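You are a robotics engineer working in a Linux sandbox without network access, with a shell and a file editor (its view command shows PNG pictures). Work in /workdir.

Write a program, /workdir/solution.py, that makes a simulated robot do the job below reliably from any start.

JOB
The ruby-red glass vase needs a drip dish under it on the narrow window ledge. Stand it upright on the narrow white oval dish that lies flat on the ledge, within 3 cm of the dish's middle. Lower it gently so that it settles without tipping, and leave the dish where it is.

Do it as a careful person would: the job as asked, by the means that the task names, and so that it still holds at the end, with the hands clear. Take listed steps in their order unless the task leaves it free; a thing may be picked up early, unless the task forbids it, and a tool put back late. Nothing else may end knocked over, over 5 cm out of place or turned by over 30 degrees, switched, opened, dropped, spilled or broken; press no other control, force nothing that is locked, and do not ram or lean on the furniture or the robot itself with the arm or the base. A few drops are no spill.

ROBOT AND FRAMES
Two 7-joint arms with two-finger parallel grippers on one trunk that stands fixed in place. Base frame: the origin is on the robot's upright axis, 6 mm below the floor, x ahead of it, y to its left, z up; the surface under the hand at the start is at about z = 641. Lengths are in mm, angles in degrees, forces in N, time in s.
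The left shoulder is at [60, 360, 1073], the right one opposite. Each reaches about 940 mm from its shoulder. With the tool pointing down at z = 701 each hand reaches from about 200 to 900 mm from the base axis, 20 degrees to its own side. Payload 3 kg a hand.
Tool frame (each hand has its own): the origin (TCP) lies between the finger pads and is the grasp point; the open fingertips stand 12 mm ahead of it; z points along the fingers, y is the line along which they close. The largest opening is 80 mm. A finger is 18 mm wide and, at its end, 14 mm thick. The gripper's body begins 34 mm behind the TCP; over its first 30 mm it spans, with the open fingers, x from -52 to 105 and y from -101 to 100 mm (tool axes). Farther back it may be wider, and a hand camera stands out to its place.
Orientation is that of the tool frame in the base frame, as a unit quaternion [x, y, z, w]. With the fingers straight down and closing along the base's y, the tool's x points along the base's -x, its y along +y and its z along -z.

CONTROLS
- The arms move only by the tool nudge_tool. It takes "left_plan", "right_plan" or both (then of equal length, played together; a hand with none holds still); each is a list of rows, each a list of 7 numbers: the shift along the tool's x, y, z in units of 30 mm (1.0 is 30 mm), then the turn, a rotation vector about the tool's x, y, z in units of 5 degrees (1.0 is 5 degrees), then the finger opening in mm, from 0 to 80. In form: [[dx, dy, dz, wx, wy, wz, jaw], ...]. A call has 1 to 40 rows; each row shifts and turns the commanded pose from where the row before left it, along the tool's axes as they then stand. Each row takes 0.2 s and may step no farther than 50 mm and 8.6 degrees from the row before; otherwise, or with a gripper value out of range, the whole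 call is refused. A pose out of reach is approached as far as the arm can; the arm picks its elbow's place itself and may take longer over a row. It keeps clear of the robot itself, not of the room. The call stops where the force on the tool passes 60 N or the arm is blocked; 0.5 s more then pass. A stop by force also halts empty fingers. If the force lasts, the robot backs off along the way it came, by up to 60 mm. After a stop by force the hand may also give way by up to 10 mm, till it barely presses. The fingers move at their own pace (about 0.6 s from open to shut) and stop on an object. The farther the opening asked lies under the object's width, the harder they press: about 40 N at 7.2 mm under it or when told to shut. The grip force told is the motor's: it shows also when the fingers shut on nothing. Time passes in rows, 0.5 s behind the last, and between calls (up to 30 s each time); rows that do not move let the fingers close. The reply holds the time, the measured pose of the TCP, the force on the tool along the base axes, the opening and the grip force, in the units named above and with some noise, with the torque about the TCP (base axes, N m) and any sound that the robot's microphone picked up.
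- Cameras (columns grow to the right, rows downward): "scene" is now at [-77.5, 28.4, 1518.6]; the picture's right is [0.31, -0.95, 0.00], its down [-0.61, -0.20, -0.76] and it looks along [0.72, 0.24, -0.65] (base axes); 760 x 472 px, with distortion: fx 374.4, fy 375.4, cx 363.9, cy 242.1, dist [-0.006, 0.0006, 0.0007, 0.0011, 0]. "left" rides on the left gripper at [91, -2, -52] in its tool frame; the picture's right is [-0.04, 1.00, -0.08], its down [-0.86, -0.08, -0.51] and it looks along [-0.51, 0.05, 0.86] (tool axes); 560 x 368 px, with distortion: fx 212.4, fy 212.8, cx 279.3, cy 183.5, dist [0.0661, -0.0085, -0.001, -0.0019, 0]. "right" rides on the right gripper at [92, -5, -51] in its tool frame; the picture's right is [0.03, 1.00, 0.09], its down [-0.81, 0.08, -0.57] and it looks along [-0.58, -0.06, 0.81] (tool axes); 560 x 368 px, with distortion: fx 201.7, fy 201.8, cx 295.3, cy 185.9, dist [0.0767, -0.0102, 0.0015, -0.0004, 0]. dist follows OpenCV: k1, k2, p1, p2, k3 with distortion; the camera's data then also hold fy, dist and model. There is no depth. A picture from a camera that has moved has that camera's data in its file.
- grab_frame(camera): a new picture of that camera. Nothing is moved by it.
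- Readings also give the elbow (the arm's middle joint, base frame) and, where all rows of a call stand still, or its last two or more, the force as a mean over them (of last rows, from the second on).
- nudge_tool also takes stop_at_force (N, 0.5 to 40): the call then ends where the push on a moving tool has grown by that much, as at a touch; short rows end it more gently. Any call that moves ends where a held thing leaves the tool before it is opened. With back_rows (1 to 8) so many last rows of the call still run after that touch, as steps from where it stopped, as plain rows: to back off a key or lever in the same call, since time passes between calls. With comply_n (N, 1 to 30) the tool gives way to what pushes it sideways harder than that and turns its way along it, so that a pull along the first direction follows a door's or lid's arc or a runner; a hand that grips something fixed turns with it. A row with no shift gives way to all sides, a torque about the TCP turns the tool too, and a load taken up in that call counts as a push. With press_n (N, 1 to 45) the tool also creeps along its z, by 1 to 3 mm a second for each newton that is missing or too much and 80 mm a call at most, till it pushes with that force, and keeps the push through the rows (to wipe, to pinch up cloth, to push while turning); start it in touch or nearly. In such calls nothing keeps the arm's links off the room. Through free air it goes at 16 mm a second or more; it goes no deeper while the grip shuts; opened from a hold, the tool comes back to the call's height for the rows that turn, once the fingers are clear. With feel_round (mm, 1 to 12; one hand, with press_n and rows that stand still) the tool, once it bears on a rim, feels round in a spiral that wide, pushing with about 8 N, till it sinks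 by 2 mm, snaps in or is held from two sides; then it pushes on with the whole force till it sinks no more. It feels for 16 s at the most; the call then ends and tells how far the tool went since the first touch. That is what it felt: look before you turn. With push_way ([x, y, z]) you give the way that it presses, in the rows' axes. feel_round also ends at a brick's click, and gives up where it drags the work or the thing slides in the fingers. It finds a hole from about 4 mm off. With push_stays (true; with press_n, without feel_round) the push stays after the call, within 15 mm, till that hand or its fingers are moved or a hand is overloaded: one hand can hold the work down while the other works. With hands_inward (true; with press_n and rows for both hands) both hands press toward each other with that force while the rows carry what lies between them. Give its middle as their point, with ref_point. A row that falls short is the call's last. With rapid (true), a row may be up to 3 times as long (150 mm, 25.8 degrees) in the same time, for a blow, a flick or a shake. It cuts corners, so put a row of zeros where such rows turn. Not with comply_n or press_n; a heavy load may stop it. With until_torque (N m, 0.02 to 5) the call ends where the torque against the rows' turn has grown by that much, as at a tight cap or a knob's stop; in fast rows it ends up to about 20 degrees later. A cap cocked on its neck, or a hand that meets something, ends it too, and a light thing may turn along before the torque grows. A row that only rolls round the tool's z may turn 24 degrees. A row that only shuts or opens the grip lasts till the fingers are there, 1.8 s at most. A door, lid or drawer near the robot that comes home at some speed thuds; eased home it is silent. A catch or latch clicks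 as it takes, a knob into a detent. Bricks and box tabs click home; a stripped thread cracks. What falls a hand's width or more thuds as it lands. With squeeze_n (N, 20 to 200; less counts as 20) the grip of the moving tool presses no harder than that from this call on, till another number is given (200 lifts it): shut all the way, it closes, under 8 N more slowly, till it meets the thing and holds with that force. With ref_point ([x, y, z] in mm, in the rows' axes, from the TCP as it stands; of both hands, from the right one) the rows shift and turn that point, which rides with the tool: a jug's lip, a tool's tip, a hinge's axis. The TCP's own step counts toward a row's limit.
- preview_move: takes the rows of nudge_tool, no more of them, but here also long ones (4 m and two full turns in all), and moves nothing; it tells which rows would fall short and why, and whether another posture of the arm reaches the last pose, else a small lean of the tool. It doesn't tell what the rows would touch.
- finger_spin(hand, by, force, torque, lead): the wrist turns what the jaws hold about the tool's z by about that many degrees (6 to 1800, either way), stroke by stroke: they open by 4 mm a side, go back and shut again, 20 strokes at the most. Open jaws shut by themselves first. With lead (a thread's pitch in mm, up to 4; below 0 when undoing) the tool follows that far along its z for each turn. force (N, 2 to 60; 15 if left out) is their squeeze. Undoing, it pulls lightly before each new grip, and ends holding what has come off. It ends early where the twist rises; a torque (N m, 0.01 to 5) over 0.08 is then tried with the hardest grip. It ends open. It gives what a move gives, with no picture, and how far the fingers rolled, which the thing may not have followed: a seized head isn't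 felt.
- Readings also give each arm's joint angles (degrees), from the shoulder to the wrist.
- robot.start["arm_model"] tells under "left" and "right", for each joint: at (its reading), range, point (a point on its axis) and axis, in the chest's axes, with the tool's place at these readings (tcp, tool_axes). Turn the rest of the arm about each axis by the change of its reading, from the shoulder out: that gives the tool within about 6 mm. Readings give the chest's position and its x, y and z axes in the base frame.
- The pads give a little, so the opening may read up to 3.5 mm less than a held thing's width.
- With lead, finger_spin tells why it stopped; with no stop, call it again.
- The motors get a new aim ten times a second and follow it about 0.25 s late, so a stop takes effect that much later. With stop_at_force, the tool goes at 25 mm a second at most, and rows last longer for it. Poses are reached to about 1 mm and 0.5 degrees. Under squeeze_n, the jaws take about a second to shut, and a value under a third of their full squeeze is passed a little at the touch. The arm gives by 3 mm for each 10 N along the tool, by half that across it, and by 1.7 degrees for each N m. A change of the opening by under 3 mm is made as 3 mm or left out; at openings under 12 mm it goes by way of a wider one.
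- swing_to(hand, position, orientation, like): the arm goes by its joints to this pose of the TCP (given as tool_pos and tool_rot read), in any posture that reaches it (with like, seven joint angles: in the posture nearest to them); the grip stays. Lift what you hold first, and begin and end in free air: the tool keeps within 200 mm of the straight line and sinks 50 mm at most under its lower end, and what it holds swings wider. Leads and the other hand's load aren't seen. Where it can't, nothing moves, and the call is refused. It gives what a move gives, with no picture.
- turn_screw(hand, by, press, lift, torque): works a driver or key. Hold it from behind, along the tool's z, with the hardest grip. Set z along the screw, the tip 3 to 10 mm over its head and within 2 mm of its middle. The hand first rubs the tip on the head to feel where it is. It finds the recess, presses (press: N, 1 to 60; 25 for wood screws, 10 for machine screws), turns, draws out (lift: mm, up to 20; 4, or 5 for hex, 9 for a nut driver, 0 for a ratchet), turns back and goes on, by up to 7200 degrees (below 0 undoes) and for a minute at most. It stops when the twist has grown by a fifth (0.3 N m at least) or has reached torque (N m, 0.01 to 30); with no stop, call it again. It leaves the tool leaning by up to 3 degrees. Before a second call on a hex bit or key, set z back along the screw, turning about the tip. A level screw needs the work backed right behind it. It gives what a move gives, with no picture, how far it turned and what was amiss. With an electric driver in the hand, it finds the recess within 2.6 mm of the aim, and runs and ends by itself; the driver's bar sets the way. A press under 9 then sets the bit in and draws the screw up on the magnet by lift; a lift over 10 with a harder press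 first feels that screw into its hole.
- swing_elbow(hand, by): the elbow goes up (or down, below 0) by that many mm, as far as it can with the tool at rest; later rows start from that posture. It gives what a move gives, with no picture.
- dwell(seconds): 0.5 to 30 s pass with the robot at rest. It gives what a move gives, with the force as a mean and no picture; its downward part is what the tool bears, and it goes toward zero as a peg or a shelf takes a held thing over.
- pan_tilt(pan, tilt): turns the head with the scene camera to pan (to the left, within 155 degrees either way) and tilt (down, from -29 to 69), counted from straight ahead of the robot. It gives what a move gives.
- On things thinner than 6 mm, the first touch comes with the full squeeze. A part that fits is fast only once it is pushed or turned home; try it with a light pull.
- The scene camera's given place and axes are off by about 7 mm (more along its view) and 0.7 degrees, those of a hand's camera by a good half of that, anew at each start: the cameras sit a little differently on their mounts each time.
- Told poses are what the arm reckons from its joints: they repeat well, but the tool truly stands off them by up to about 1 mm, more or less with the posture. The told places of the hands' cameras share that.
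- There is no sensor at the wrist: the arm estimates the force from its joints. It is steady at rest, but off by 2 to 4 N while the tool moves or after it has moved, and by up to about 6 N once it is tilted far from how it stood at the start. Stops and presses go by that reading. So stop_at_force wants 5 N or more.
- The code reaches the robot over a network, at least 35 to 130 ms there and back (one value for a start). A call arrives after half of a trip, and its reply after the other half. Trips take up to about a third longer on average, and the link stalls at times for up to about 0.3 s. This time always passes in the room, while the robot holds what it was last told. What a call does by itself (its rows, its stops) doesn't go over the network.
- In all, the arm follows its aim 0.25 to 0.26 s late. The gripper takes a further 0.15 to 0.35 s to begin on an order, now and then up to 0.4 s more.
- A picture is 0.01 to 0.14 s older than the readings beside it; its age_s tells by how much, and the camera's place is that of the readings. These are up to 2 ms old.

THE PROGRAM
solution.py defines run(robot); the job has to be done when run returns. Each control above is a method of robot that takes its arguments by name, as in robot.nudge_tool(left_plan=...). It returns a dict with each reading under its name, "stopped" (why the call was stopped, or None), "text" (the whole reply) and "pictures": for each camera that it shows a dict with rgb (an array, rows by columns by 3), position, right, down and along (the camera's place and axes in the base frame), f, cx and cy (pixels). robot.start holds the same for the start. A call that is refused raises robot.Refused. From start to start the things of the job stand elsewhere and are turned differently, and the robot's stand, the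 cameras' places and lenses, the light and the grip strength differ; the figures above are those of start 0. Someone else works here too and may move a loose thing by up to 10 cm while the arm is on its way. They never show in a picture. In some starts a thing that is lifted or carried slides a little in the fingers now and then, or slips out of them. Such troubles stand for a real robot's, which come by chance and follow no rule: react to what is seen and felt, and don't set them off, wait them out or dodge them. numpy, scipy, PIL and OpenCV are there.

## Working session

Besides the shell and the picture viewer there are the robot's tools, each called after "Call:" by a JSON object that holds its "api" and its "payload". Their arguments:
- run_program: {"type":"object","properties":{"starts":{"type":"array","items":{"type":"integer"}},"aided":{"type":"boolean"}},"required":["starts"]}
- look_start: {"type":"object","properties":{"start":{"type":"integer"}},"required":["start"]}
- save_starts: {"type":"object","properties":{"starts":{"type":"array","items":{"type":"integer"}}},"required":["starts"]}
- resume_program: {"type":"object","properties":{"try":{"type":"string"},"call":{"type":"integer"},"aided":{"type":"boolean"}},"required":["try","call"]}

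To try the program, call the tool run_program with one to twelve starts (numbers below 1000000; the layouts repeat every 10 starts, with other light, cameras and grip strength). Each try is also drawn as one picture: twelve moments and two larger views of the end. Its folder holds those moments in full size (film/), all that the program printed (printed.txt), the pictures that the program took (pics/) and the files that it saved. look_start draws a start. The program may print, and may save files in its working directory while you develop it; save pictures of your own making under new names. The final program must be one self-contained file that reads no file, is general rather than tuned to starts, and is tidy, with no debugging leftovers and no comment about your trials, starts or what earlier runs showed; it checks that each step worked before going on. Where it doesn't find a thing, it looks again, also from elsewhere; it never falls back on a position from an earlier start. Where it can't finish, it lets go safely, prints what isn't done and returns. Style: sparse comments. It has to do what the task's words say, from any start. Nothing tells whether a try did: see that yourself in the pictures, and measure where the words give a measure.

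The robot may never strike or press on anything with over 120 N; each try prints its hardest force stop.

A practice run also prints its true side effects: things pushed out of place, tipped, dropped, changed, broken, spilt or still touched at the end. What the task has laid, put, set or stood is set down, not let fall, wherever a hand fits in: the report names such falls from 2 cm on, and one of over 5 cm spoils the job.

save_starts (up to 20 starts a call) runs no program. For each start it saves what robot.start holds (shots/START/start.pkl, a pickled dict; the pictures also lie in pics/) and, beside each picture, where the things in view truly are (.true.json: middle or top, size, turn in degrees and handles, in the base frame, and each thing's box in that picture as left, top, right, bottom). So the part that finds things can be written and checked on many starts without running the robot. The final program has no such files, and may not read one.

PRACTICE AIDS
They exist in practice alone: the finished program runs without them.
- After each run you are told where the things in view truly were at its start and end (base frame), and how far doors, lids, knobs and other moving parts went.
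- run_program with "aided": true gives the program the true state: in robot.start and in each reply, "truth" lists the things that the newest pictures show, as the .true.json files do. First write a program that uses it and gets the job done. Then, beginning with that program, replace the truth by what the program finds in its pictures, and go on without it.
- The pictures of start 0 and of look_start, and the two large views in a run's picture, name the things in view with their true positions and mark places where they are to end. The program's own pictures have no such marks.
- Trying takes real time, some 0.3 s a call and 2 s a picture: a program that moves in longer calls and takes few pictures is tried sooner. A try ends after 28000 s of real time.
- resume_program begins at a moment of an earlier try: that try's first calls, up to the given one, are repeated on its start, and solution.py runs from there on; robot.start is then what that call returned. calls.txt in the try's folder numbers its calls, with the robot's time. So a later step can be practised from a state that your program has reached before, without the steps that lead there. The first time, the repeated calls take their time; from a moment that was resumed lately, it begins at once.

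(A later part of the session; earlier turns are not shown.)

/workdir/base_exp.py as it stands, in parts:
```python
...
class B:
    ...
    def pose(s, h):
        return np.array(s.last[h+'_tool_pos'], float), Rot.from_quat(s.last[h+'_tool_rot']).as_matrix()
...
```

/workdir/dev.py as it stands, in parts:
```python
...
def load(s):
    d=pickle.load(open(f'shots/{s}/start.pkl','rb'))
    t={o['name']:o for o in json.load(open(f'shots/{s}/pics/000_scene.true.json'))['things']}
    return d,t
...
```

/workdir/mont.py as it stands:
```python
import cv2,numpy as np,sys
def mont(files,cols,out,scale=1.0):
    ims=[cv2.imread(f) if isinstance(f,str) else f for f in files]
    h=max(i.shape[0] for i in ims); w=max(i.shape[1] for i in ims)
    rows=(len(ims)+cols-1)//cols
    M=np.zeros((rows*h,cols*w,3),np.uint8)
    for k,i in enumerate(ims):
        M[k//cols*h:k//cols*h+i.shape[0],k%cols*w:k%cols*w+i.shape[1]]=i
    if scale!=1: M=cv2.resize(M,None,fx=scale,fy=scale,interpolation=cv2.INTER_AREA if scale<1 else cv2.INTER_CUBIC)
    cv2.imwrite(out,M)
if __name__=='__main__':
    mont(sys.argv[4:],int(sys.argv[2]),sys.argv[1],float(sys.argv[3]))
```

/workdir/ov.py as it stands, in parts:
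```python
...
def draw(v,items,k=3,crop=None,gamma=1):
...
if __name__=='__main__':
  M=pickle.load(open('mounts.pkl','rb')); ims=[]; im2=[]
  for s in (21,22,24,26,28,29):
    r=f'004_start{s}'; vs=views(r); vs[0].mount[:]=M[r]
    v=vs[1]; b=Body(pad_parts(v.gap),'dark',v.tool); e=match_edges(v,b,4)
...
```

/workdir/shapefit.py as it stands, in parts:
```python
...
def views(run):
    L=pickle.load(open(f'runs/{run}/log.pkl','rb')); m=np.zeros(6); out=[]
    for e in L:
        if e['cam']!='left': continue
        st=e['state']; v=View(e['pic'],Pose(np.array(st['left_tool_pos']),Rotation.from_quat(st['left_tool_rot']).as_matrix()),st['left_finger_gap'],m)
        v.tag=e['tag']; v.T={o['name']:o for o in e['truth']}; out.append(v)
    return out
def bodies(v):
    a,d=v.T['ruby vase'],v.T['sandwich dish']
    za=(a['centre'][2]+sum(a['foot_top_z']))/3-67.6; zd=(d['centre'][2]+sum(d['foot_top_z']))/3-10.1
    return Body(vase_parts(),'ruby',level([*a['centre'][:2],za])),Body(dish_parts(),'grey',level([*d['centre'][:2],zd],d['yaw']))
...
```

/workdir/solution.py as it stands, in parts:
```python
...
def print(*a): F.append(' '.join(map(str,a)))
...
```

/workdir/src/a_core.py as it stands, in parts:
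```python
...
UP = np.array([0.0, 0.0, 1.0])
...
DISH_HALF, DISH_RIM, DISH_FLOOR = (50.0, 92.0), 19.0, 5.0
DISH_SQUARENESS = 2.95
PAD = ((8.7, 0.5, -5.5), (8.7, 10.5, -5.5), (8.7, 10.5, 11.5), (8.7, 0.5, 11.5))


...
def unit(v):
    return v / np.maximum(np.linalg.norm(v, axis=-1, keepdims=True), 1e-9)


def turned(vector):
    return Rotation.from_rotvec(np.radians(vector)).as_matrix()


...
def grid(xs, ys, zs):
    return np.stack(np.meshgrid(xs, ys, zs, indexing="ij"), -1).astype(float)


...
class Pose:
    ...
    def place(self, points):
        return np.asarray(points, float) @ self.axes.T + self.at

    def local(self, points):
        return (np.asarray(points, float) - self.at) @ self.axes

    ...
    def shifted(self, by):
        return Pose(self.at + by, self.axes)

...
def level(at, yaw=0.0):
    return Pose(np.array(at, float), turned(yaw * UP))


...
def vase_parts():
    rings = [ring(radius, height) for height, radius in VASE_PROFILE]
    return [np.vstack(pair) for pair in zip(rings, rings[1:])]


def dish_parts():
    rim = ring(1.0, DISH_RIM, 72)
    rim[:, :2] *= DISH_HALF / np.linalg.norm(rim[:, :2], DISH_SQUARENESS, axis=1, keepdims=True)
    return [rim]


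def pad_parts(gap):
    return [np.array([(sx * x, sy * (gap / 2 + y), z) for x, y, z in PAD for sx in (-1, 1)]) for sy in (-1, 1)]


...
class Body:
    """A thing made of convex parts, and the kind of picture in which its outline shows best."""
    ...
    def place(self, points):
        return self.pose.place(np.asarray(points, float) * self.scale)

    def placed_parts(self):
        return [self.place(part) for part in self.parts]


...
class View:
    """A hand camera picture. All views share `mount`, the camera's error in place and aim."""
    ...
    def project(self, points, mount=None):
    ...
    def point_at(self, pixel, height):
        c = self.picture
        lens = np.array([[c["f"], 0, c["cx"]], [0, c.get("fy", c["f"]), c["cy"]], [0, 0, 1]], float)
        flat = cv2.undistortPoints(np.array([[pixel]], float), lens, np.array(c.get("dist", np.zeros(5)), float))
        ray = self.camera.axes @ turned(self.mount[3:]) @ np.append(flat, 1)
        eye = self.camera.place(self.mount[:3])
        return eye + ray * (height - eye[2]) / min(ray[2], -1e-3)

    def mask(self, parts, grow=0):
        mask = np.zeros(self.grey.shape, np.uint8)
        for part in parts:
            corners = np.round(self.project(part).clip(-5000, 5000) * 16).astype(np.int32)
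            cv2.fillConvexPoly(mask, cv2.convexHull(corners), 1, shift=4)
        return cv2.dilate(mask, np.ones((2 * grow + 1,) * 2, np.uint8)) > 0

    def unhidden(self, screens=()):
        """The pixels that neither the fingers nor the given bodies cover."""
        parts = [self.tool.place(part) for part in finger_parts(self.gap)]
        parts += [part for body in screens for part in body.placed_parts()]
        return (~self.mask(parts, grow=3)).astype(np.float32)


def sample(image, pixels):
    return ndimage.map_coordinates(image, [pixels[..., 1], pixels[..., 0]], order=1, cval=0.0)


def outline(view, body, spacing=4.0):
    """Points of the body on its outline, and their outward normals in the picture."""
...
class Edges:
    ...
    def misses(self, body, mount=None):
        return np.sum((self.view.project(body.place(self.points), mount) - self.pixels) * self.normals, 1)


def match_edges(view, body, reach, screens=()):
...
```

View /workdir/v/a.jpg

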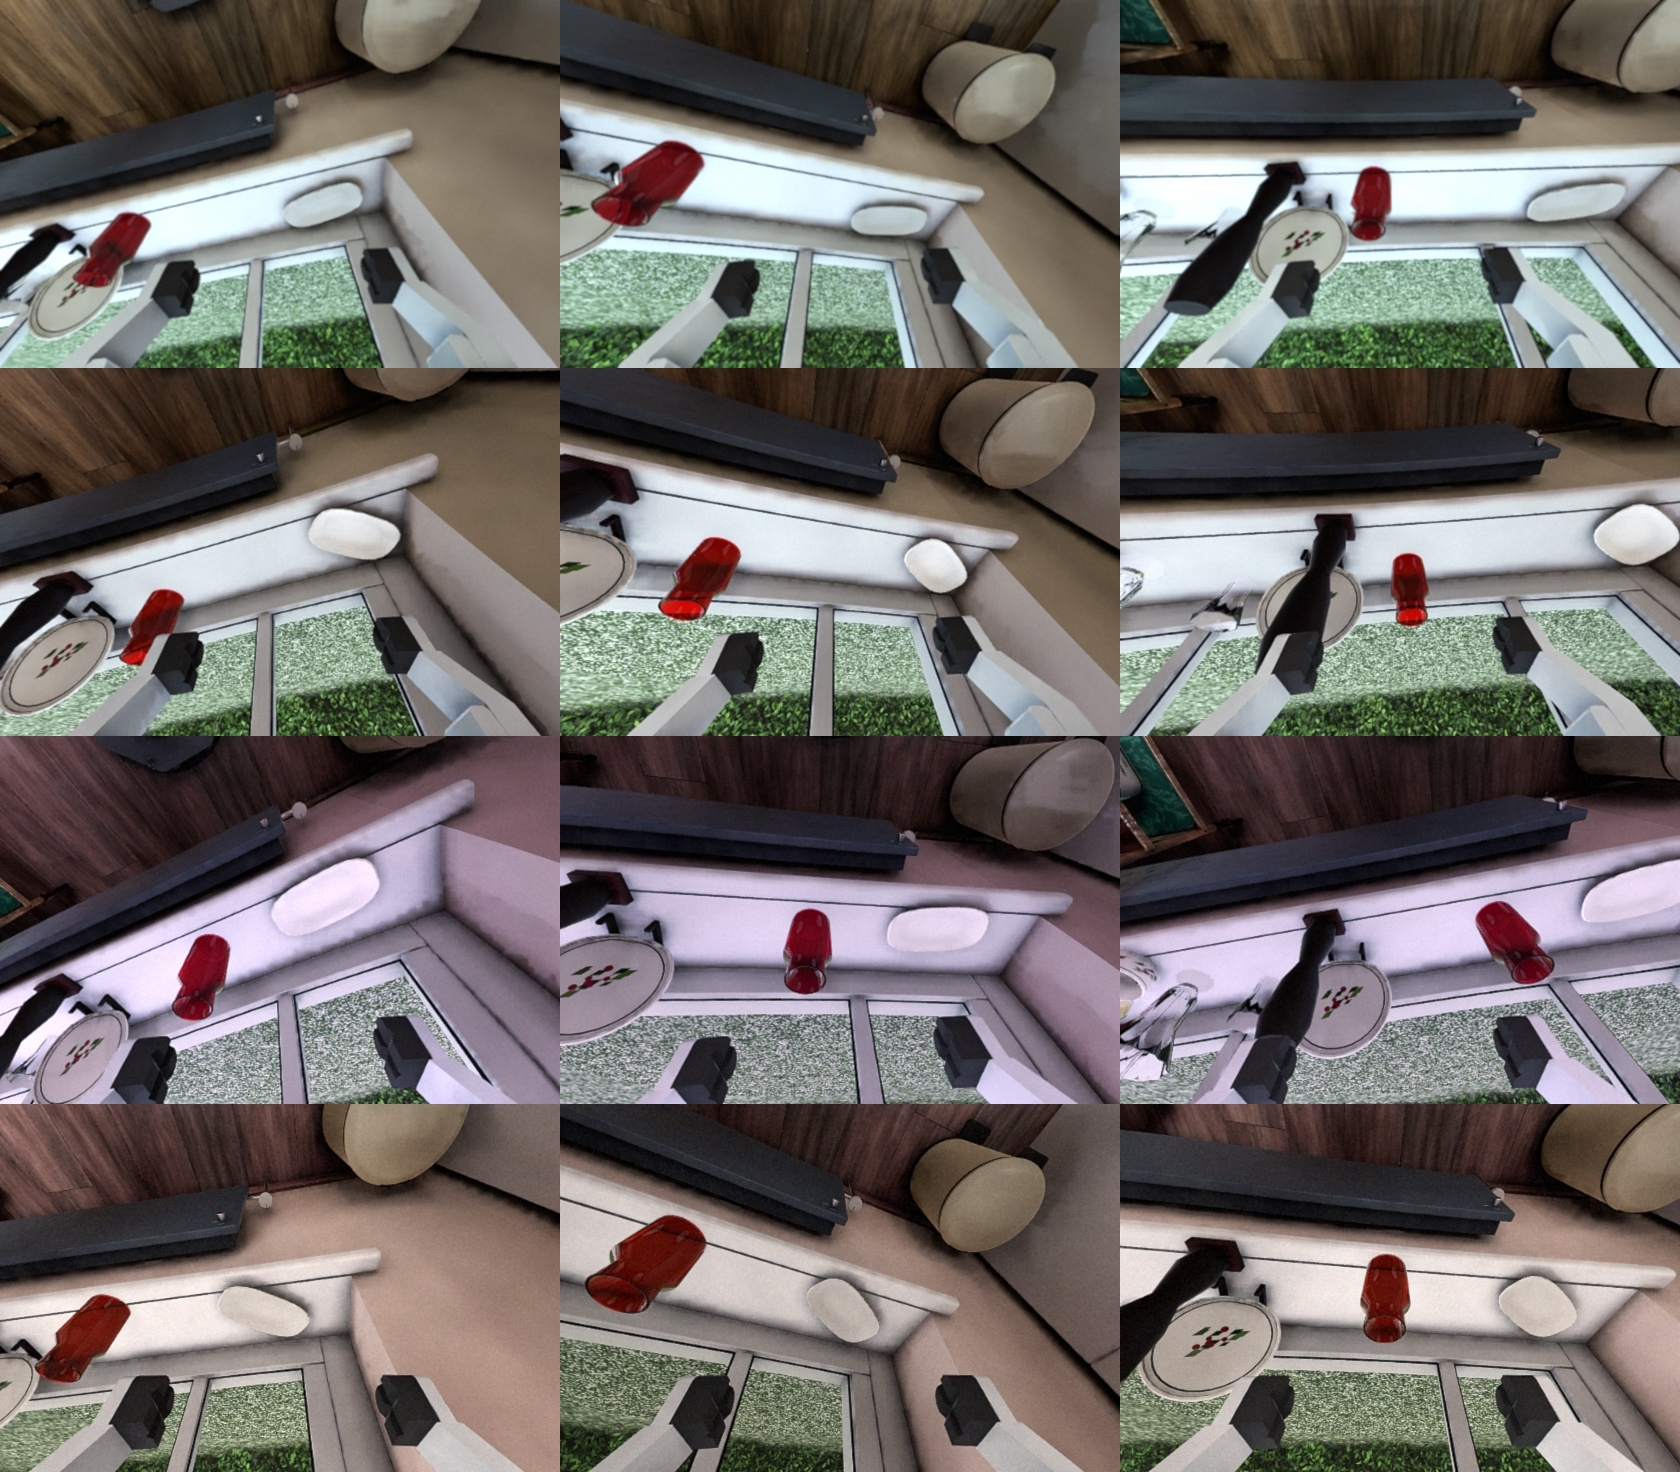

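View /workdir/start0/pics/000_scene.png

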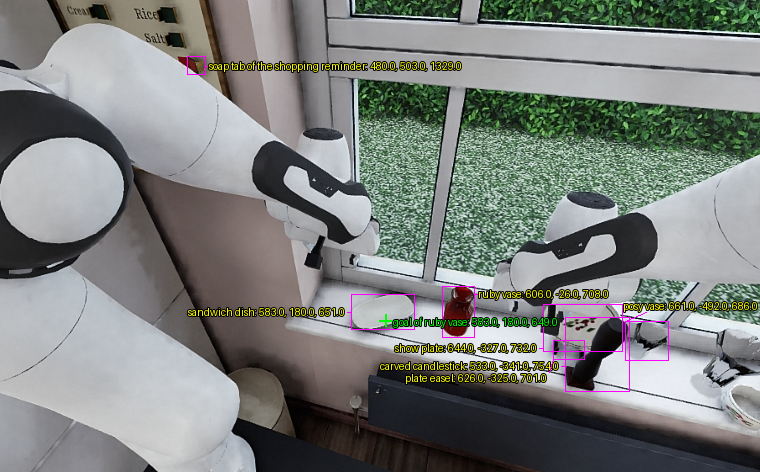

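```bash
cd /workdir && cat > padfit.py <<'E'
from shapefit import *
from ov import draw
from mont import mont
M=pickle.load(open('mounts.pkl','rb'))
runs=[f'004_start{s}' for s in range(20,30)]
V=[[v for v in views(r) if v.tag in('survey','far','near','at') and 'sandwich dish' in v.T] for r in runs]
for r,vs in zip(runs,V): vs[0].mount[:]=M[r]
S.PAD=np.array(((8.7, 0.5, -5.5), (8.7, 9.3, -5.5), (8.7, 9.3, 8), (8.7, 0.5, 8)))
box=np.array([8.7,.5,9.3,-5.5,8.])
for it,reach in enumerate((8,6,4,3,3)):
    E=[]
    for k,vs in enumerate(V):
        for v in vs:
            a,d=bodies(v)
            E.append((k,0,a,match_edges(v,a,3))); E.append((k,1,d,match_edges(v,d,3,[a])))
            if v.tag=='survey':
                b=Body(pad_parts(v.gap),'dark',v.tool); E.append((k,2,b,match_edges(v,b,reach)))
    def res(x):
        out=[]
        for k,kind,b,e in E:
            m=x[7+9*k:16+9*k]
            if kind==2:
                P=e.points.copy(); g=e.view.gap/2
                P[:,0]*=1+x[0]/box[0]; P[:,1]+=np.sign(P[:,1])*np.interp(abs(P[:,1])-g,box[1:3],x[1:3]); P[:,2]+=np.interp(P[:,2],box[3:5],x[3:5])
                out.append(replace(e,points=P).misses(b,m[:6])*e.weights*.4)
            else:
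                out.append((e.misses(replace(b,pose=b.pose.shifted(m[6:])),m[:6])+x[5+kind])*e.weights)
        out.append(x[7:]*np.tile([.1,.1,.1,1,1,1,1.5,1.5,1.5],len(V))); out.append(x[:7]*.01)
        return np.concatenate(out)
    x0=np.r_[np.zeros(7),np.concatenate([np.r_[vs[0].mount,0,0,0] for vs in V])]
    r=least_squares(res,x0,loss='soft_l1',f_scale=.5,max_nfev=8); x=r.x
    for k,vs in enumerate(V): vs[0].mount[:]=x[7+9*k:13+9*k]
    box+=x[:5]; w,a,b,c,d=box; S.PAD=((w,a,c),(w,b,c),(w,b,d),(w,a,d))
    print(it,np.median(abs(r.fun)),box,x[5:7],flush=True)
print(x[7:].reshape(-1,9))
pickle.dump({r:vs[0].mount for r,vs in zip(runs,V)},open('mounts2.pkl','wb'))
im2=[]
for vs in V[:6]:
    v=vs[1]; b=Body(pad_parts(v.gap),'dark',v.tool); e=match_edges(v,b,4)
    for y in (-46,46): im2.append(draw(v,[(b,e)],5,(v.project(v.tool.place([2,y,3])),42),.6))
mont(im2,4,'v/b.jpg')
E
time python3 padfit.py
```

```text
0 0.3263000805773806 [ 8.71 -0.12  9.12 -4.22 11.  ] [-0.42  0.17]
1 0.32092912536547663 [ 8.68 -0.07  9.24 -3.98 11.42] [-0.44  0.17]
2 0.3201874332481378 [ 8.7  -0.02  9.27 -3.94 11.45] [-0.44  0.17]
3 0.3163252619288582 [ 8.76 -0.02  9.2  -4.3  10.97] [-0.45  0.17]
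4 0.314448556154031 [ 8.78 -0.04  9.13 -4.66 10.53] [-0.44  0.17]
[[-3.28  2.41 -7.06 -0.22  0.23  0.11  0.11 -0.58 -1.04]
 [ 2.57  3.67  2.58 -0.16  0.1  -0.2  -0.06 -0.79 -0.22]
 [-1.95  4.33 -2.27 -0.18  0.42  0.52  0.09  0.7  -1.09]
 [-0.27 -1.73 -2.52 -0.21  0.05  0.25  0.01  0.29 -0.64]
 [ 3.4   2.18  2.89 -0.14  0.11 -0.01  0.08  0.08 -1.21]
 [-2.47  2.6   0.39 -0.41  0.44 -0.03  0.11  0.38 -0.33]
 [-1.56  3.23  8.18  0.01 -0.13 -0.18  0.23  0.66 -1.24]
 [ 3.66  1.01  5.27  0.43  0.25  0.36  0.21 -0.15 -0.64]
 [-4.49  2.45 11.13 -0.01  0.51  0.55  0.22  0.16 -1.03]
 [-0.14 -2.05 -0.23  0.24 -0.15 -0.1  -0.54 -0.49 -0.83]]
real	0m35.437s
user	0m40.736s
sys	0m0.856s
```

View /workdir/v/b.jpg

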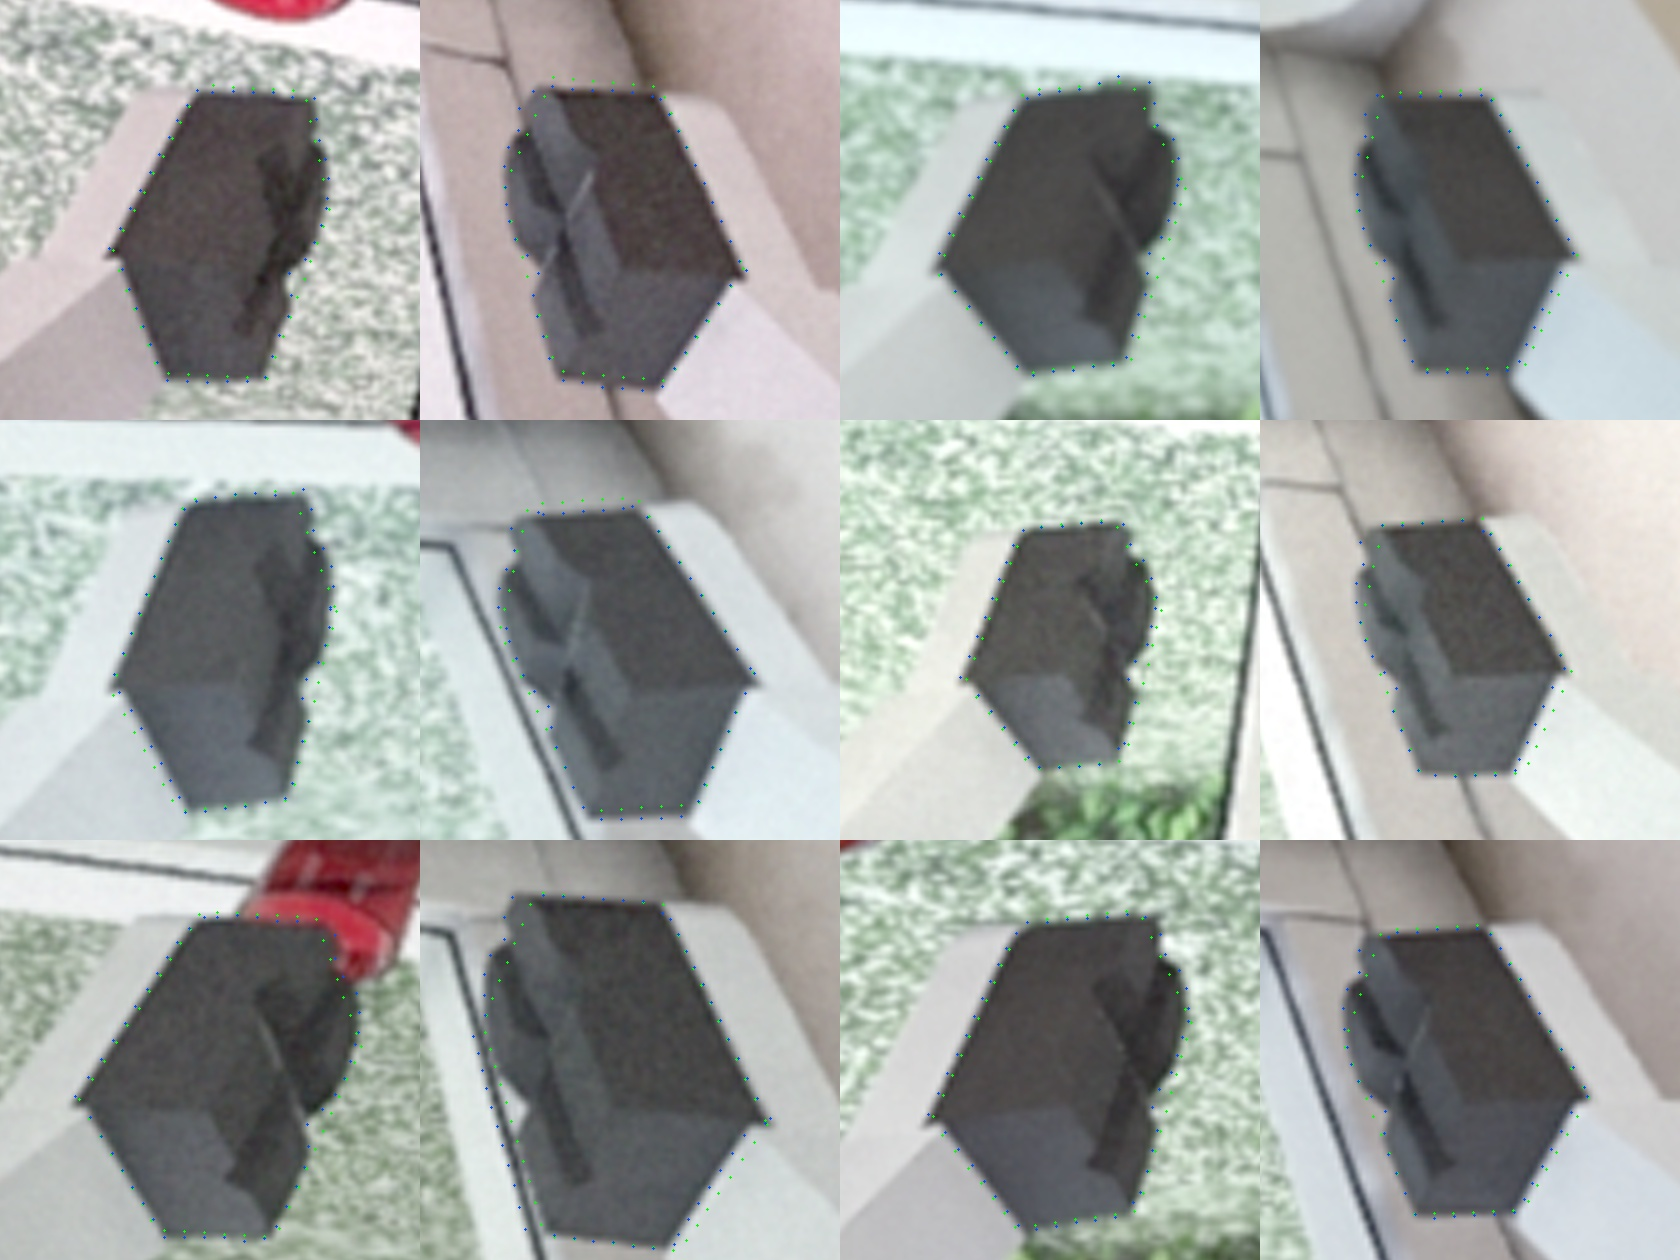

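```bash
cd /workdir && python3 - <<'E'
s=open('src/a_core.py').read()
s=s.replace("PAD = ((8.7, 0.5, -5.5), (8.7, 10.5, -5.5), (8.7, 10.5, 11.5), (8.7, 0.5, 11.5))\n","")
s=s.replace("""    return [np.array([(sx * x, sy * (gap / 2 + y), z) for x, y, z in PAD for sx in (-1, 1)]) for sy in (-1, 1)]
""","""    pad = grid((-8.75, 8.75), (gap / 2, gap / 2 + 9.15), (-4.6, 10.7)).reshape(-1, 3)
    return [pad, pad * (1, -1, 1)]
""")
open('src/a_core.py','w').write(s)
E
cat > t1.py <<'E'
from shapefit import *
from mont import mont
M=pickle.load(open('mounts2.pkl','rb'))
ims=[]
for s in range(20,30):
    r=f'004_start{s}'; vs=views(r)[:3]; vs[0].mount[:]=M[r]
    a,d=bodies(vs[1]); z=a.pose.at[2]
    best=(-1,)
    for yaw in np.arange(-16,16.1,.5):
        xs=np.arange(380,800,2.)
        P=level([0,0,z],yaw).place(grid(xs,np.arange(-400,400,8),[0])[:,:,0])
        sc=0
        for v in vs:
            px=v.project(P); sc=sc+(sample(v.seams,px)/.15).clip(0,1).mean(1)*np.roll(ndimage.uniform_filter1d(((sample(v.grey,px)>.6)&(sample(v.seams,px)<.06)).mean(1),60),-35)
        if sc.max()>best[0]: best=(sc.max(),yaw,xs[sc.argmax()],np.sort(sc[abs(xs-xs[sc.argmax()])>15])[-1])
    room=level([0,0,z],best[1])@level([best[2],0,0]); print(s,np.round(best,2),room.local(a.pose.at),room.local(d.pose.at),[v.gap for v in vs])
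    P=room.place(grid(np.arange(260,-90,-2.),np.arange(600,-400,-2.),[0])[:,:,0])
    for v in vs:
        px=v.project(P).astype(np.float32); ims.append(cv2.remap(np.asarray(v.picture['rgb'])[...,::-1].copy(),px[...,0],px[...,1],cv2.INTER_CUBIC))
mont(ims,3,'v/a.jpg')
E
time python3 t1.py
```

```text
20 [  2.15   2.5  524.     1.26] [ 80.29 -52.41   0.  ] [ 66.3  154.4    0.17] [80.0, 80.0, 80.0]
21 [  1.83  -2.5  568.     0.48] [  18.82 -166.56    0.  ] [ 87.68 273.86   0.17] [80.0, 80.0, 80.0]
22 [  2.14   4.   560.     1.31] [67.84 -9.82  0.  ] [ 80.41 255.95   0.17] [80.0, 80.0, 80.0]
23 [  1.88  -2.5  508.     1.55] [39.82 38.93  0.  ] [ 46.22 236.4    0.17] [79.9, 79.9, 79.9]
24 [  1.98   6.5  592.     0.34] [ 101.7  -130.37    0.  ] [ 82.34 132.51   0.17] [80.0, 80.0, 80.0]
25 [  1.94   1.   534.     0.94] [ 106.72 -136.2     0.  ] [ 62.6  315.64   0.17] [80.0, 80.0, 80.0]
26 [  1.59   6.5  510.     1.03] [50.53 -9.51  0.  ] [ 37.05 225.52   0.17] [80.0, 80.0, 80.0]
27 [  1.59  -5.5  584.     0.19] [  24.75 -114.18    0.  ] [ 44.74 210.23   0.17] [80.0, 80.0, 80.0]
28 [  1.54  -5.   560.     1.07] [  3.18 -92.27   0.  ] [ 53.45 205.25  -0.17] [80.0, 80.0, 80.0]
29 [  1.89  -0.5  526.     0.86] [ 113.1  -237.43    0.  ] [ 66.24 -24.83   0.17] [80.0, 80.0, 80.0]
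real	0m9.038s
user	0m8.835s
sys	0m0.293s
```

View /workdir/v/a.jpg

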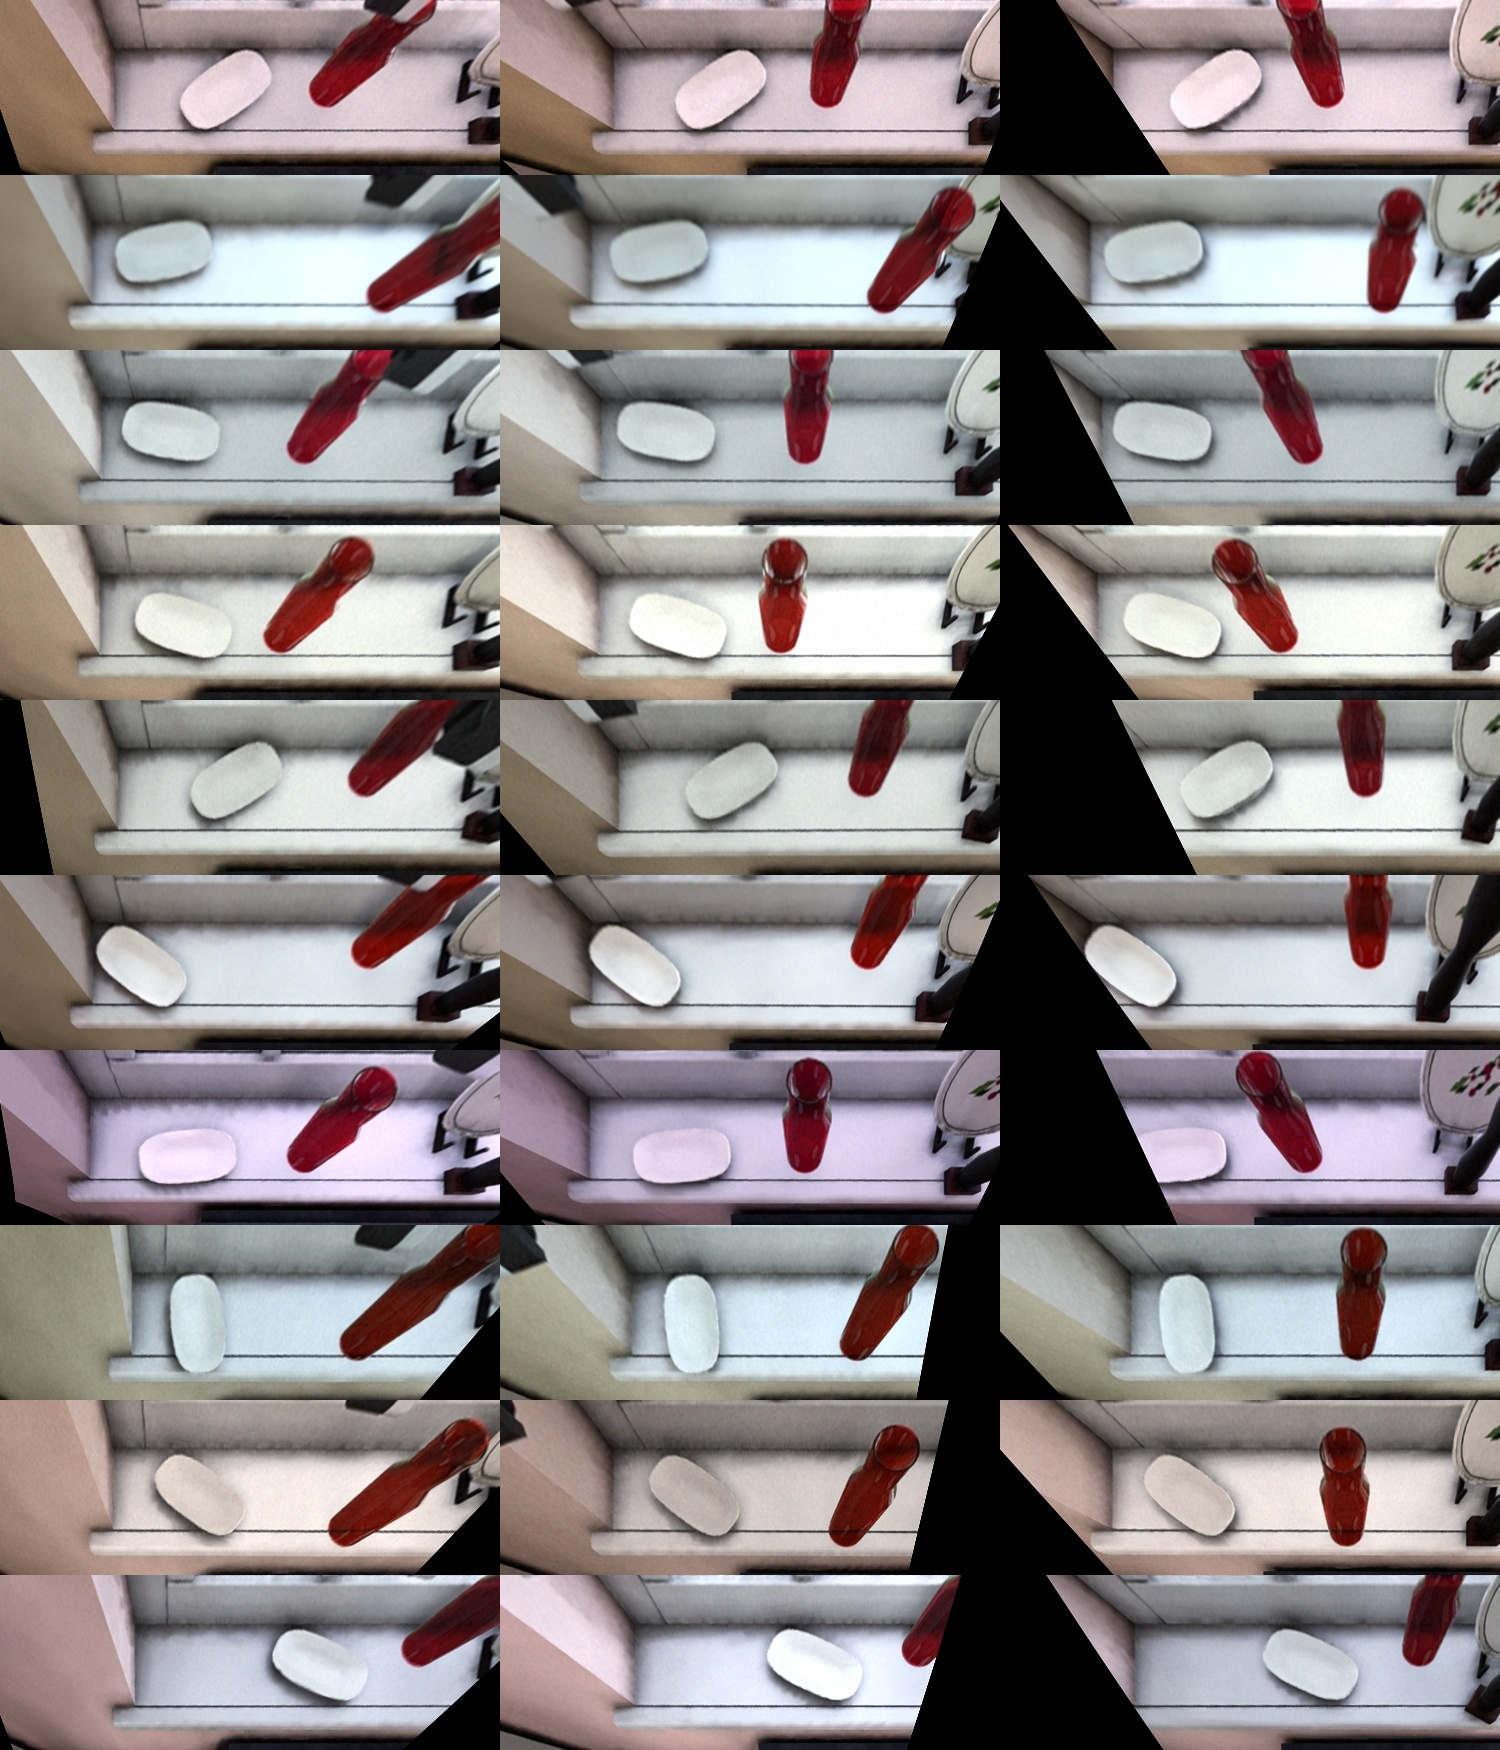

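```bash
cd /workdir && cat > src/b_find.py <<'E'


# ---------------------------------------------------------------- fitting

# A play tells how far a fit may change a body: x, y, z, the turns about them, and its size in percent.
RIGID = (0, 0, 0, 0, 0, 0, 0)
MOUNT_PLAY = (3, 3, 6, 0.35, 0.35, 0.35)
EDGE_BIAS = {"ruby": -0.44, "grey": 0.17, "dark": 0.0}  # pixels


def changed(body, change):
    middle = body.place(np.vstack(body.parts).mean(0))
    turn = turned(change[3:6])
    pose = Pose(middle + change[:3] + turn @ (body.pose.at - middle), turn @ body.pose.axes)
    return replace(body, pose=pose, scale=body.scale * (1 + change[6] / 100))


def fit(subjects, reaches=(6, 4, 2.5), calibrate=False):
    """Brings outlines onto picture edges. A subject is (body, play, views, screens)."""
    mount = subjects[0][2][0].mount
    play = np.concatenate([s[1] for s in subjects] + [np.multiply(MOUNT_PLAY, calibrate)])
    state, free = np.append(np.zeros(7 * len(subjects)), mount), play > 0

    def bodies():
        return [changed(s[0], state[7 * i:7 * i + 7]) for i, s in enumerate(subjects)]

    def costs(values, matches):
        state[free] = values * play[free]
        parts = [values]
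        for body, matched in zip(bodies(), matches):
            for edges in matched:
                miss = edges.misses(body, state[-6:]) + EDGE_BIAS[body.layer]
                parts.append(edges.weights * miss / (1 + miss ** 2) ** 0.35)
        return np.concatenate(parts)

    for reach in reaches:
        matches = [[match_edges(view, body, reach, s[3]) for view in s[2]] for body, s in zip(bodies(), subjects)]
        solved = least_squares(costs, state[free] / play[free], args=(matches,), method="lm", ftol=1e-4)
        state[free] = solved.x * play[free]
        mount[:] = state[-6:]
    return bodies()


def support(view, body, screens=()):
    """The share of the outline that is in sight, and the share of that which lies on an edge."""
    edges = match_edges(view, body, 3, screens)
    hits = (edges.weights > 0.2) & (np.abs(edges.misses(body)) < 1.3)
    return len(hits) / max(len(outline(view, body)[0]), 1), hits.sum() / max(len(hits), 1)


def pads_subject(view):
    return Body(pad_parts(view.gap), "dark", view.tool), RIGID, [view], ()


def calibrate_on_pads(views):
    trials = grid(np.arange(-10, 11), np.arange(-10, 11), np.arange(-18, 19, 2)).reshape(-1, 3)
    merit = np.zeros(len(trials))
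    for view in views:
        pads = pads_subject(view)[0]
        points, normals = outline(view, pads, spacing=7)
        seen = view.project(pads.place(points) - (trials @ view.camera.axes.T)[:, None], np.zeros(6))
        merit += (sample(view.grey, seen + 3 * normals) - sample(view.grey, seen - 3 * normals)).clip(-0.3, 0.3).mean(1)
    views[0].mount[:] = np.append(trials[merit.argmax()], np.zeros(3))
    fit([pads_subject(view) for view in views], (4, 3), calibrate=True)


# ---------------------------------------------------------------- finding things

def overlap(view, vase, blob, free):
    shape = view.mask(vase.placed_parts()) & free
    return np.count_nonzero(shape & blob) / max(np.count_nonzero(shape | (blob & free)), 1)


def fit_vase(view, guess, play, blob=None):
    """The vase as it best covers its red blob, and how well it does."""
    free = view.unhidden() > 0
    if blob is None:
        sizes = np.bincount(view.blobs[view.mask(guess.placed_parts())], minlength=1)
        blob = np.isin(view.blobs, np.flatnonzero(sizes > 30)) & (view.blobs > 0)
    steps = np.diag(play)[np.array(play) > 0]

    def cost(values):
        return 0.003 * values @ values - overlap(view, changed(guess, values @ steps), blob, free)

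    simplex = 0.6 * np.eye(len(steps) + 1, len(steps), -1)
    rough = minimize(cost, simplex[0], method="Nelder-Mead",
                     options=dict(initial_simplex=simplex, xatol=0.05, fatol=0.003, maxfev=300))
    vase = changed(guess, rough.x @ steps)
    if -rough.fun > 0.5:
        vase, = fit([(vase, play, [view], ())])
    return vase, overlap(view, vase, blob, free)


def find_vase(view, ledge, scale=1.0):
    best, best_merit = None, 0.72
    sizes = np.bincount(view.blobs.ravel())
    for label in np.flatnonzero(sizes[1:] > 300) + 1:
        blob = view.blobs == label
        foot = view.point_at(ndimage.center_of_mass(blob)[::-1], ledge.height + 70) - 70 * UP
        if ledge.holds(foot, margin=60):
            vase, merit = fit_vase(view, Body(vase_parts(), "ruby", level(foot), scale), (25, 25, 3, 4, 4, 0, 0), blob)
            if merit > best_merit and support(view, vase)[0] > 0.55 and ledge.holds(vase.pose.at):
                best, best_merit = vase, merit
    return best


def fit_dish(view, guess, screens, in_sight=0.4):
    if support(view, guess, screens)[0] < in_sight:
        return None
    dish, = fit([(guess, (10, 10, 0, 0, 0, 6, 0), [view], screens)])
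    seen, hit = support(view, dish, screens)
    return dish if seen > in_sight and hit > 0.7 else None


def dish_guesses(view, ledge, scale, screens, count=3, step=2.0):
    """The best matches of the dish's rim in a top view of the ledge."""
    top = grid(np.arange(330, 900, step), np.arange(-500, 650, step), [ledge.height + DISH_RIM * scale])[:, :, 0]
    pixels = view.project(top)
    grey = cv2.GaussianBlur(sample(view.grey, pixels), (0, 0), 1.0)
    usable = cv2.erode(sample(view.unhidden(screens), pixels), np.ones((7, 7), np.uint8))
    slope = np.array(np.gradient(grey))
    slope *= usable * (grey > 0.3) / (np.hypot(*slope) + 0.015)
    rim = dish_parts()[0] * scale
    inward = unit(np.cross(UP, np.roll(rim, -1, 0) - np.roll(rim, 1, 0)))
    yaws, half = np.arange(0, 180, 5), int(110 / step)
    merits = []
    for yaw in yaws:
        stencil = np.zeros((2, 2 * half + 1, 2 * half + 1), np.float32)
        cells = np.round(rim @ turned(yaw * UP).T / step).astype(int) + half
        stencil[:, cells[:, 0], cells[:, 1]] = (turned(yaw * UP) @ inward.T)[:2]
        merits.append(sum(cv2.filter2D(s, -1, k, borderType=cv2.BORDER_CONSTANT) for s, k in zip(slope, stencil)))
    merit, best_yaw = np.max(merits, 0) * ledge.holds(top), yaws[np.argmax(merits, 0)]
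    for _ in range(count):
        cell = np.unravel_index(merit.argmax(), merit.shape)
        yield Body(dish_parts(), "grey", level(top[cell] - DISH_RIM * scale * UP, best_yaw[cell]), scale)
        merit[np.linalg.norm(top - top[cell], axis=-1) < 20] = 0


def find_dish(view, ledge, scale=1.0, screens=()):
    fits = (fit_dish(view, guess, screens, in_sight=0.55) for guess in dish_guesses(view, ledge, scale, screens))
    return next(filter(None, fits), None)


@dataclass
class Ledge:
    """`corner` lies where the recess's left side meets the wall's face, x into the recess and y to the left."""
    height: float
    corner: Pose = None

    def holds(self, points, margin=20):
        if self.corner is None:
            return (np.abs(points[..., 0] - 620) < 220 + margin) & (np.abs(points[..., 1] - 50) < 480 + margin)
        x, y, _ = np.moveaxis(self.corner.local(points), -1, 0)
        return (x > -NOSING - margin) & (x < RECESS_DEPTH + margin) & (y < margin) & (y > -900 - margin)


def find_ledge(views, dish):
    """Finds the seam along the ledge, then the step from white paint to wall at the ledge's left end."""
    xs, ys = np.arange(-RECESS_DEPTH + 30, 20.0), np.arange(-450, 200, 6)

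    def seam_merits(yaw):
        points = level(dish.pose.at, yaw).place(grid(xs, ys, [0])[:, :, 0])
        pixels = [(view, view.project(points)) for view in views]
        return np.mean([(sample(view.seams, p) / 0.15).clip(0, 1).mean(1) for view, p in pixels], 0)

    yaw = max(np.arange(-25, 25.1, 0.5), key=lambda a: seam_merits(a).max())
    seam = level(dish.pose.at, yaw) @ level([xs[seam_merits(yaw).argmax()], 0, 0])
    ys = np.arange(40, 650, 2.0)

    def rise(view, across, ahead):
        sides = [view.project(seam.place(grid(across, ys + ahead + d, [0])[:, :, 0])) for d in (-14, 14)]
        before, after = (ndimage.uniform_filter1d(np.median(sample(view.warmth, p), 0), 13) for p in sides)
        clear = view.unhidden() * (view.blobs == 0)
        return (after - before) * ndimage.minimum_filter1d(np.min([sample(clear, p) for p in sides], (0, 1)), 15)

    horn = np.mean([rise(view, np.arange(-30, -8, 4), NOSING) for view in views], 0)
    side = np.mean([rise(view, np.arange(10, 150, 8), 0) for view in views], 0)
    end = np.sqrt(horn.clip(0) * side.clip(0))
    DEBUG.append((seam_merits(yaw).max(), ys, horn, side, end))
    if seam_merits(yaw).max() < 0.2 or end.max() < 0.01:
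        return None
    return Ledge(dish.pose.at[2], seam @ level([0, ys[end.argmax()], 0]))
E
python3 - <<'E'
s=open('/workdir/src/a_core.py').read()
s=s.replace("DISH_SQUARENESS = 2.95\n","DISH_SQUARENESS = 2.95\nLEDGE_HEIGHT, RECESS_DEPTH, NOSING = 641.0, 165.0, 40.0\n")
open('/workdir/src/a_core.py','w').write(s)
E
cat > lib.py <<'E'
import glob,pickle,types,sys,time
S=types.ModuleType('S'); sys.modules['S']=S
S.DEBUG=[]
open('/tmp/S.py','w').write(''.join(open(f).read() for f in sorted(glob.glob('/workdir/src/*.py'))))
exec(compile(open('/tmp/S.py').read(),'/tmp/S.py','exec'),S.__dict__)
from S import *
from mont import mont
np.set_printoptions(precision=2,suppress=True,linewidth=220)
def views(run):
    L=pickle.load(open(f'runs/{run}/log.pkl','rb')); m=np.zeros(6); out=[]
    for e in L:
        if e['cam']!='left': continue
        st=e['state']; v=View(e['pic'],Pose(np.array(st['left_tool_pos']),Rotation.from_quat(st['left_tool_rot']).as_matrix()),st['left_finger_gap'],m)
        v.tag=e['tag']; v.T={o['name']:o for o in e['truth'] or []}; v.state=st; out.append(v)
    return out
def bodies(v):
    a,d=v.T['ruby vase'],v.T['sandwich dish']
    za=(a['centre'][2]+sum(a['foot_top_z']))/3-67.6; zd=(d['centre'][2]+sum(d['foot_top_z']))/3-10.1
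    return Body(vase_parts(),'ruby',level([*a['centre'][:2],za])),Body(dish_parts(),'grey',level([*d['centre'][:2],zd],d['yaw']))
def draw(v,bs,k=2,gamma=1,pts=None):
    im=cv2.resize((255*(np.asarray(v.picture['rgb'])[...,::-1]/255)**gamma).astype(np.uint8),None,fx=k,fy=k,interpolation=cv2.INTER_CUBIC)
    for b in bs:
        if b is None: continue
        for p in v.project(b.place(outline(v,b)[0])): cv2.circle(im,tuple(((p+.5)*k).astype(int)),1,(0,255,0),-1)
    if pts is not None:
        for p in v.project(pts): cv2.circle(im,tuple(((p+.5)*k).astype(int)),1,(255,120,0),-1)
    return im
E
cat > t2.py <<'E'
from lib import *
for s in range(20,30):
    t=time.time(); r=f'004_start{s}'; VS=views(r); vs=VS[:3]
    calibrate_on_pads(vs); m0=vs[0].mount.copy()
    a,d=bodies(vs[1]); L=Ledge(641.)
    A=[find_vase(v,L) for v in vs]; D=[find_dish(v,L,screens=[x] if x else []) for v,x in zip(vs,A)]
    print(s,'mount',m0,'vase',[None if x is None else x.pose.at-a.pose.at for x in A],'dish',[None if x is None else ((x.pose.at-d.pose.at)[:2],np.array(support(v,x))) for v,x in zip(vs,D)],round(time.time()-t,1))
E
python3 t2.py | sed 's/array//g'
```

```text
20 mount [-2.79  2.81 -7.4   0.01 -0.01  0.07] vase [([ 0.42, -2.29, -1.53]), ([ 0.67, -2.81, -3.34]), ([-0.91, -2.22, -1.42])] dish [(([-1.5 , -1.41]), ([1., 1.])), (([-1.15, -4.32]), ([1., 1.])), (([-1.72, -5.86]), ([1., 1.]))] 2.2
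21 mount [ 2.81  3.91  2.3   0.12 -0.02 -0.22] vase [([ 0.51, -3.36, -3.47]), ([-0.19, -3.89, -2.5 ]), ([ 1.01, -2.09, -2.65])] dish [(([-5.33, -1.84]), ([1.  , 0.96])), (([-5.23, -5.97]), ([1., 1.])), (([-6.06, -6.71]), ([1., 1.]))] 2.1
22 mount [-1.95  4.77 -2.46  0.13  0.23  0.19] vase [([-2.78,  2.47,  1.18]), ([-0.54, -0.49, -1.53]), ([-4.23, -2.3 ,  0.12])] dish [(([-9.76, -2.78]), ([1.  , 0.78])), (([-9.92, -6.71]), ([1.  , 0.73])), None] 2.3
23 mount [-0.62 -1.22 -2.81  0.12  0.1  -0.  ] vase [([-0.86,  0.29, -1.95]), ([-1.8 , -0.37,  0.68]), ([-2.35,  0.74,  0.14])] dish [(([-4.23, -0.67]), ([1.  , 0.91])), (([-4.62, -3.23]), ([1., 1.])), (([-5. , -3.2]), ([1., 1.]))] 2.3
24 mount [ 3.19  2.5   2.85  0.08  0.19 -0.03] vase [([-6.23,  6.28,  6.9 ]), ([-3.71,  1.19,  2.47]), ([-2.41,  0.53,  1.35])] dish [None, (([-14.69,  -2.53]), ([1.  , 0.74])), (([-12.77,  -6.96]), ([1.  , 0.81]))] 2.5
25 mount [-1.62  3.21  0.11  0.03  0.02  0.14] vase [([-6.63,  1.63,  3.73]), ([-1.53, -2.59, -2.44]), ([-0.5 , -1.66, -3.03])] dish [(([-6.05, -3.21]), ([1.  , 0.72])), (([ -4.68, -10.09]), ([1.  , 0.76])), (([ -7.17, -13.04]), ([0.88, 0.75]))] 2.4
26 mount [-1.62  3.01  8.37 -0.03 -0.19 -0.32] vase [([-0.9 ,  1.6 ,  1.22]), ([-0.56,  0.43,  0.13]), ([-1.61, -0.54,  0.98])] dish [(([-2.5 , -3.36]), ([1.  , 0.76])), (([-2.64, -7.96]), ([1.  , 0.81])), (([-4.87, -7.72]), ([0.73, 1.  ]))] 2.5
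27 mount [3.48 0.46 5.82 0.07 0.17 0.13] vase [([ 2.56, -0.36,  1.83]), ([ 2.98,  0.29, -0.25]), ([ 2.78, -0.88,  0.08])] dish [(([ 3.91, -1.92]), ([1.  , 0.92])), (([4.35, 0.08]), ([1., 1.])), (([3.21, 0.28]), ([1., 1.]))] 2.5
28 mount [-4.52  2.51 11.15  0.04  0.39  0.29] vase [([ 0.08,  0.63, -0.05]), ([ 0.12, -0.18, -0.16]), ([-0.23, -0.45,  0.43])] dish [(([ 1.35, -1.68]), ([1.  , 0.79])), (([ 1.08, -1.35]), ([1.  , 0.88])), (([ 0.45, -0.8 ]), ([1., 1.]))] 2.2
29 mount [-0.48 -2.17 -0.2   0.29 -0.07 -0.26] vase [([ 0.88,  0.02, -0.55]), None, ([ 0.42, -0.21, -1.12])] dish [(([-6.69,  5.16]), ([1.  , 0.78])), (([-4.67,  2.54]), ([1.  , 0.83])), (([-5.01, -1.25]), ([1.  , 0.78]))] 2.1
```

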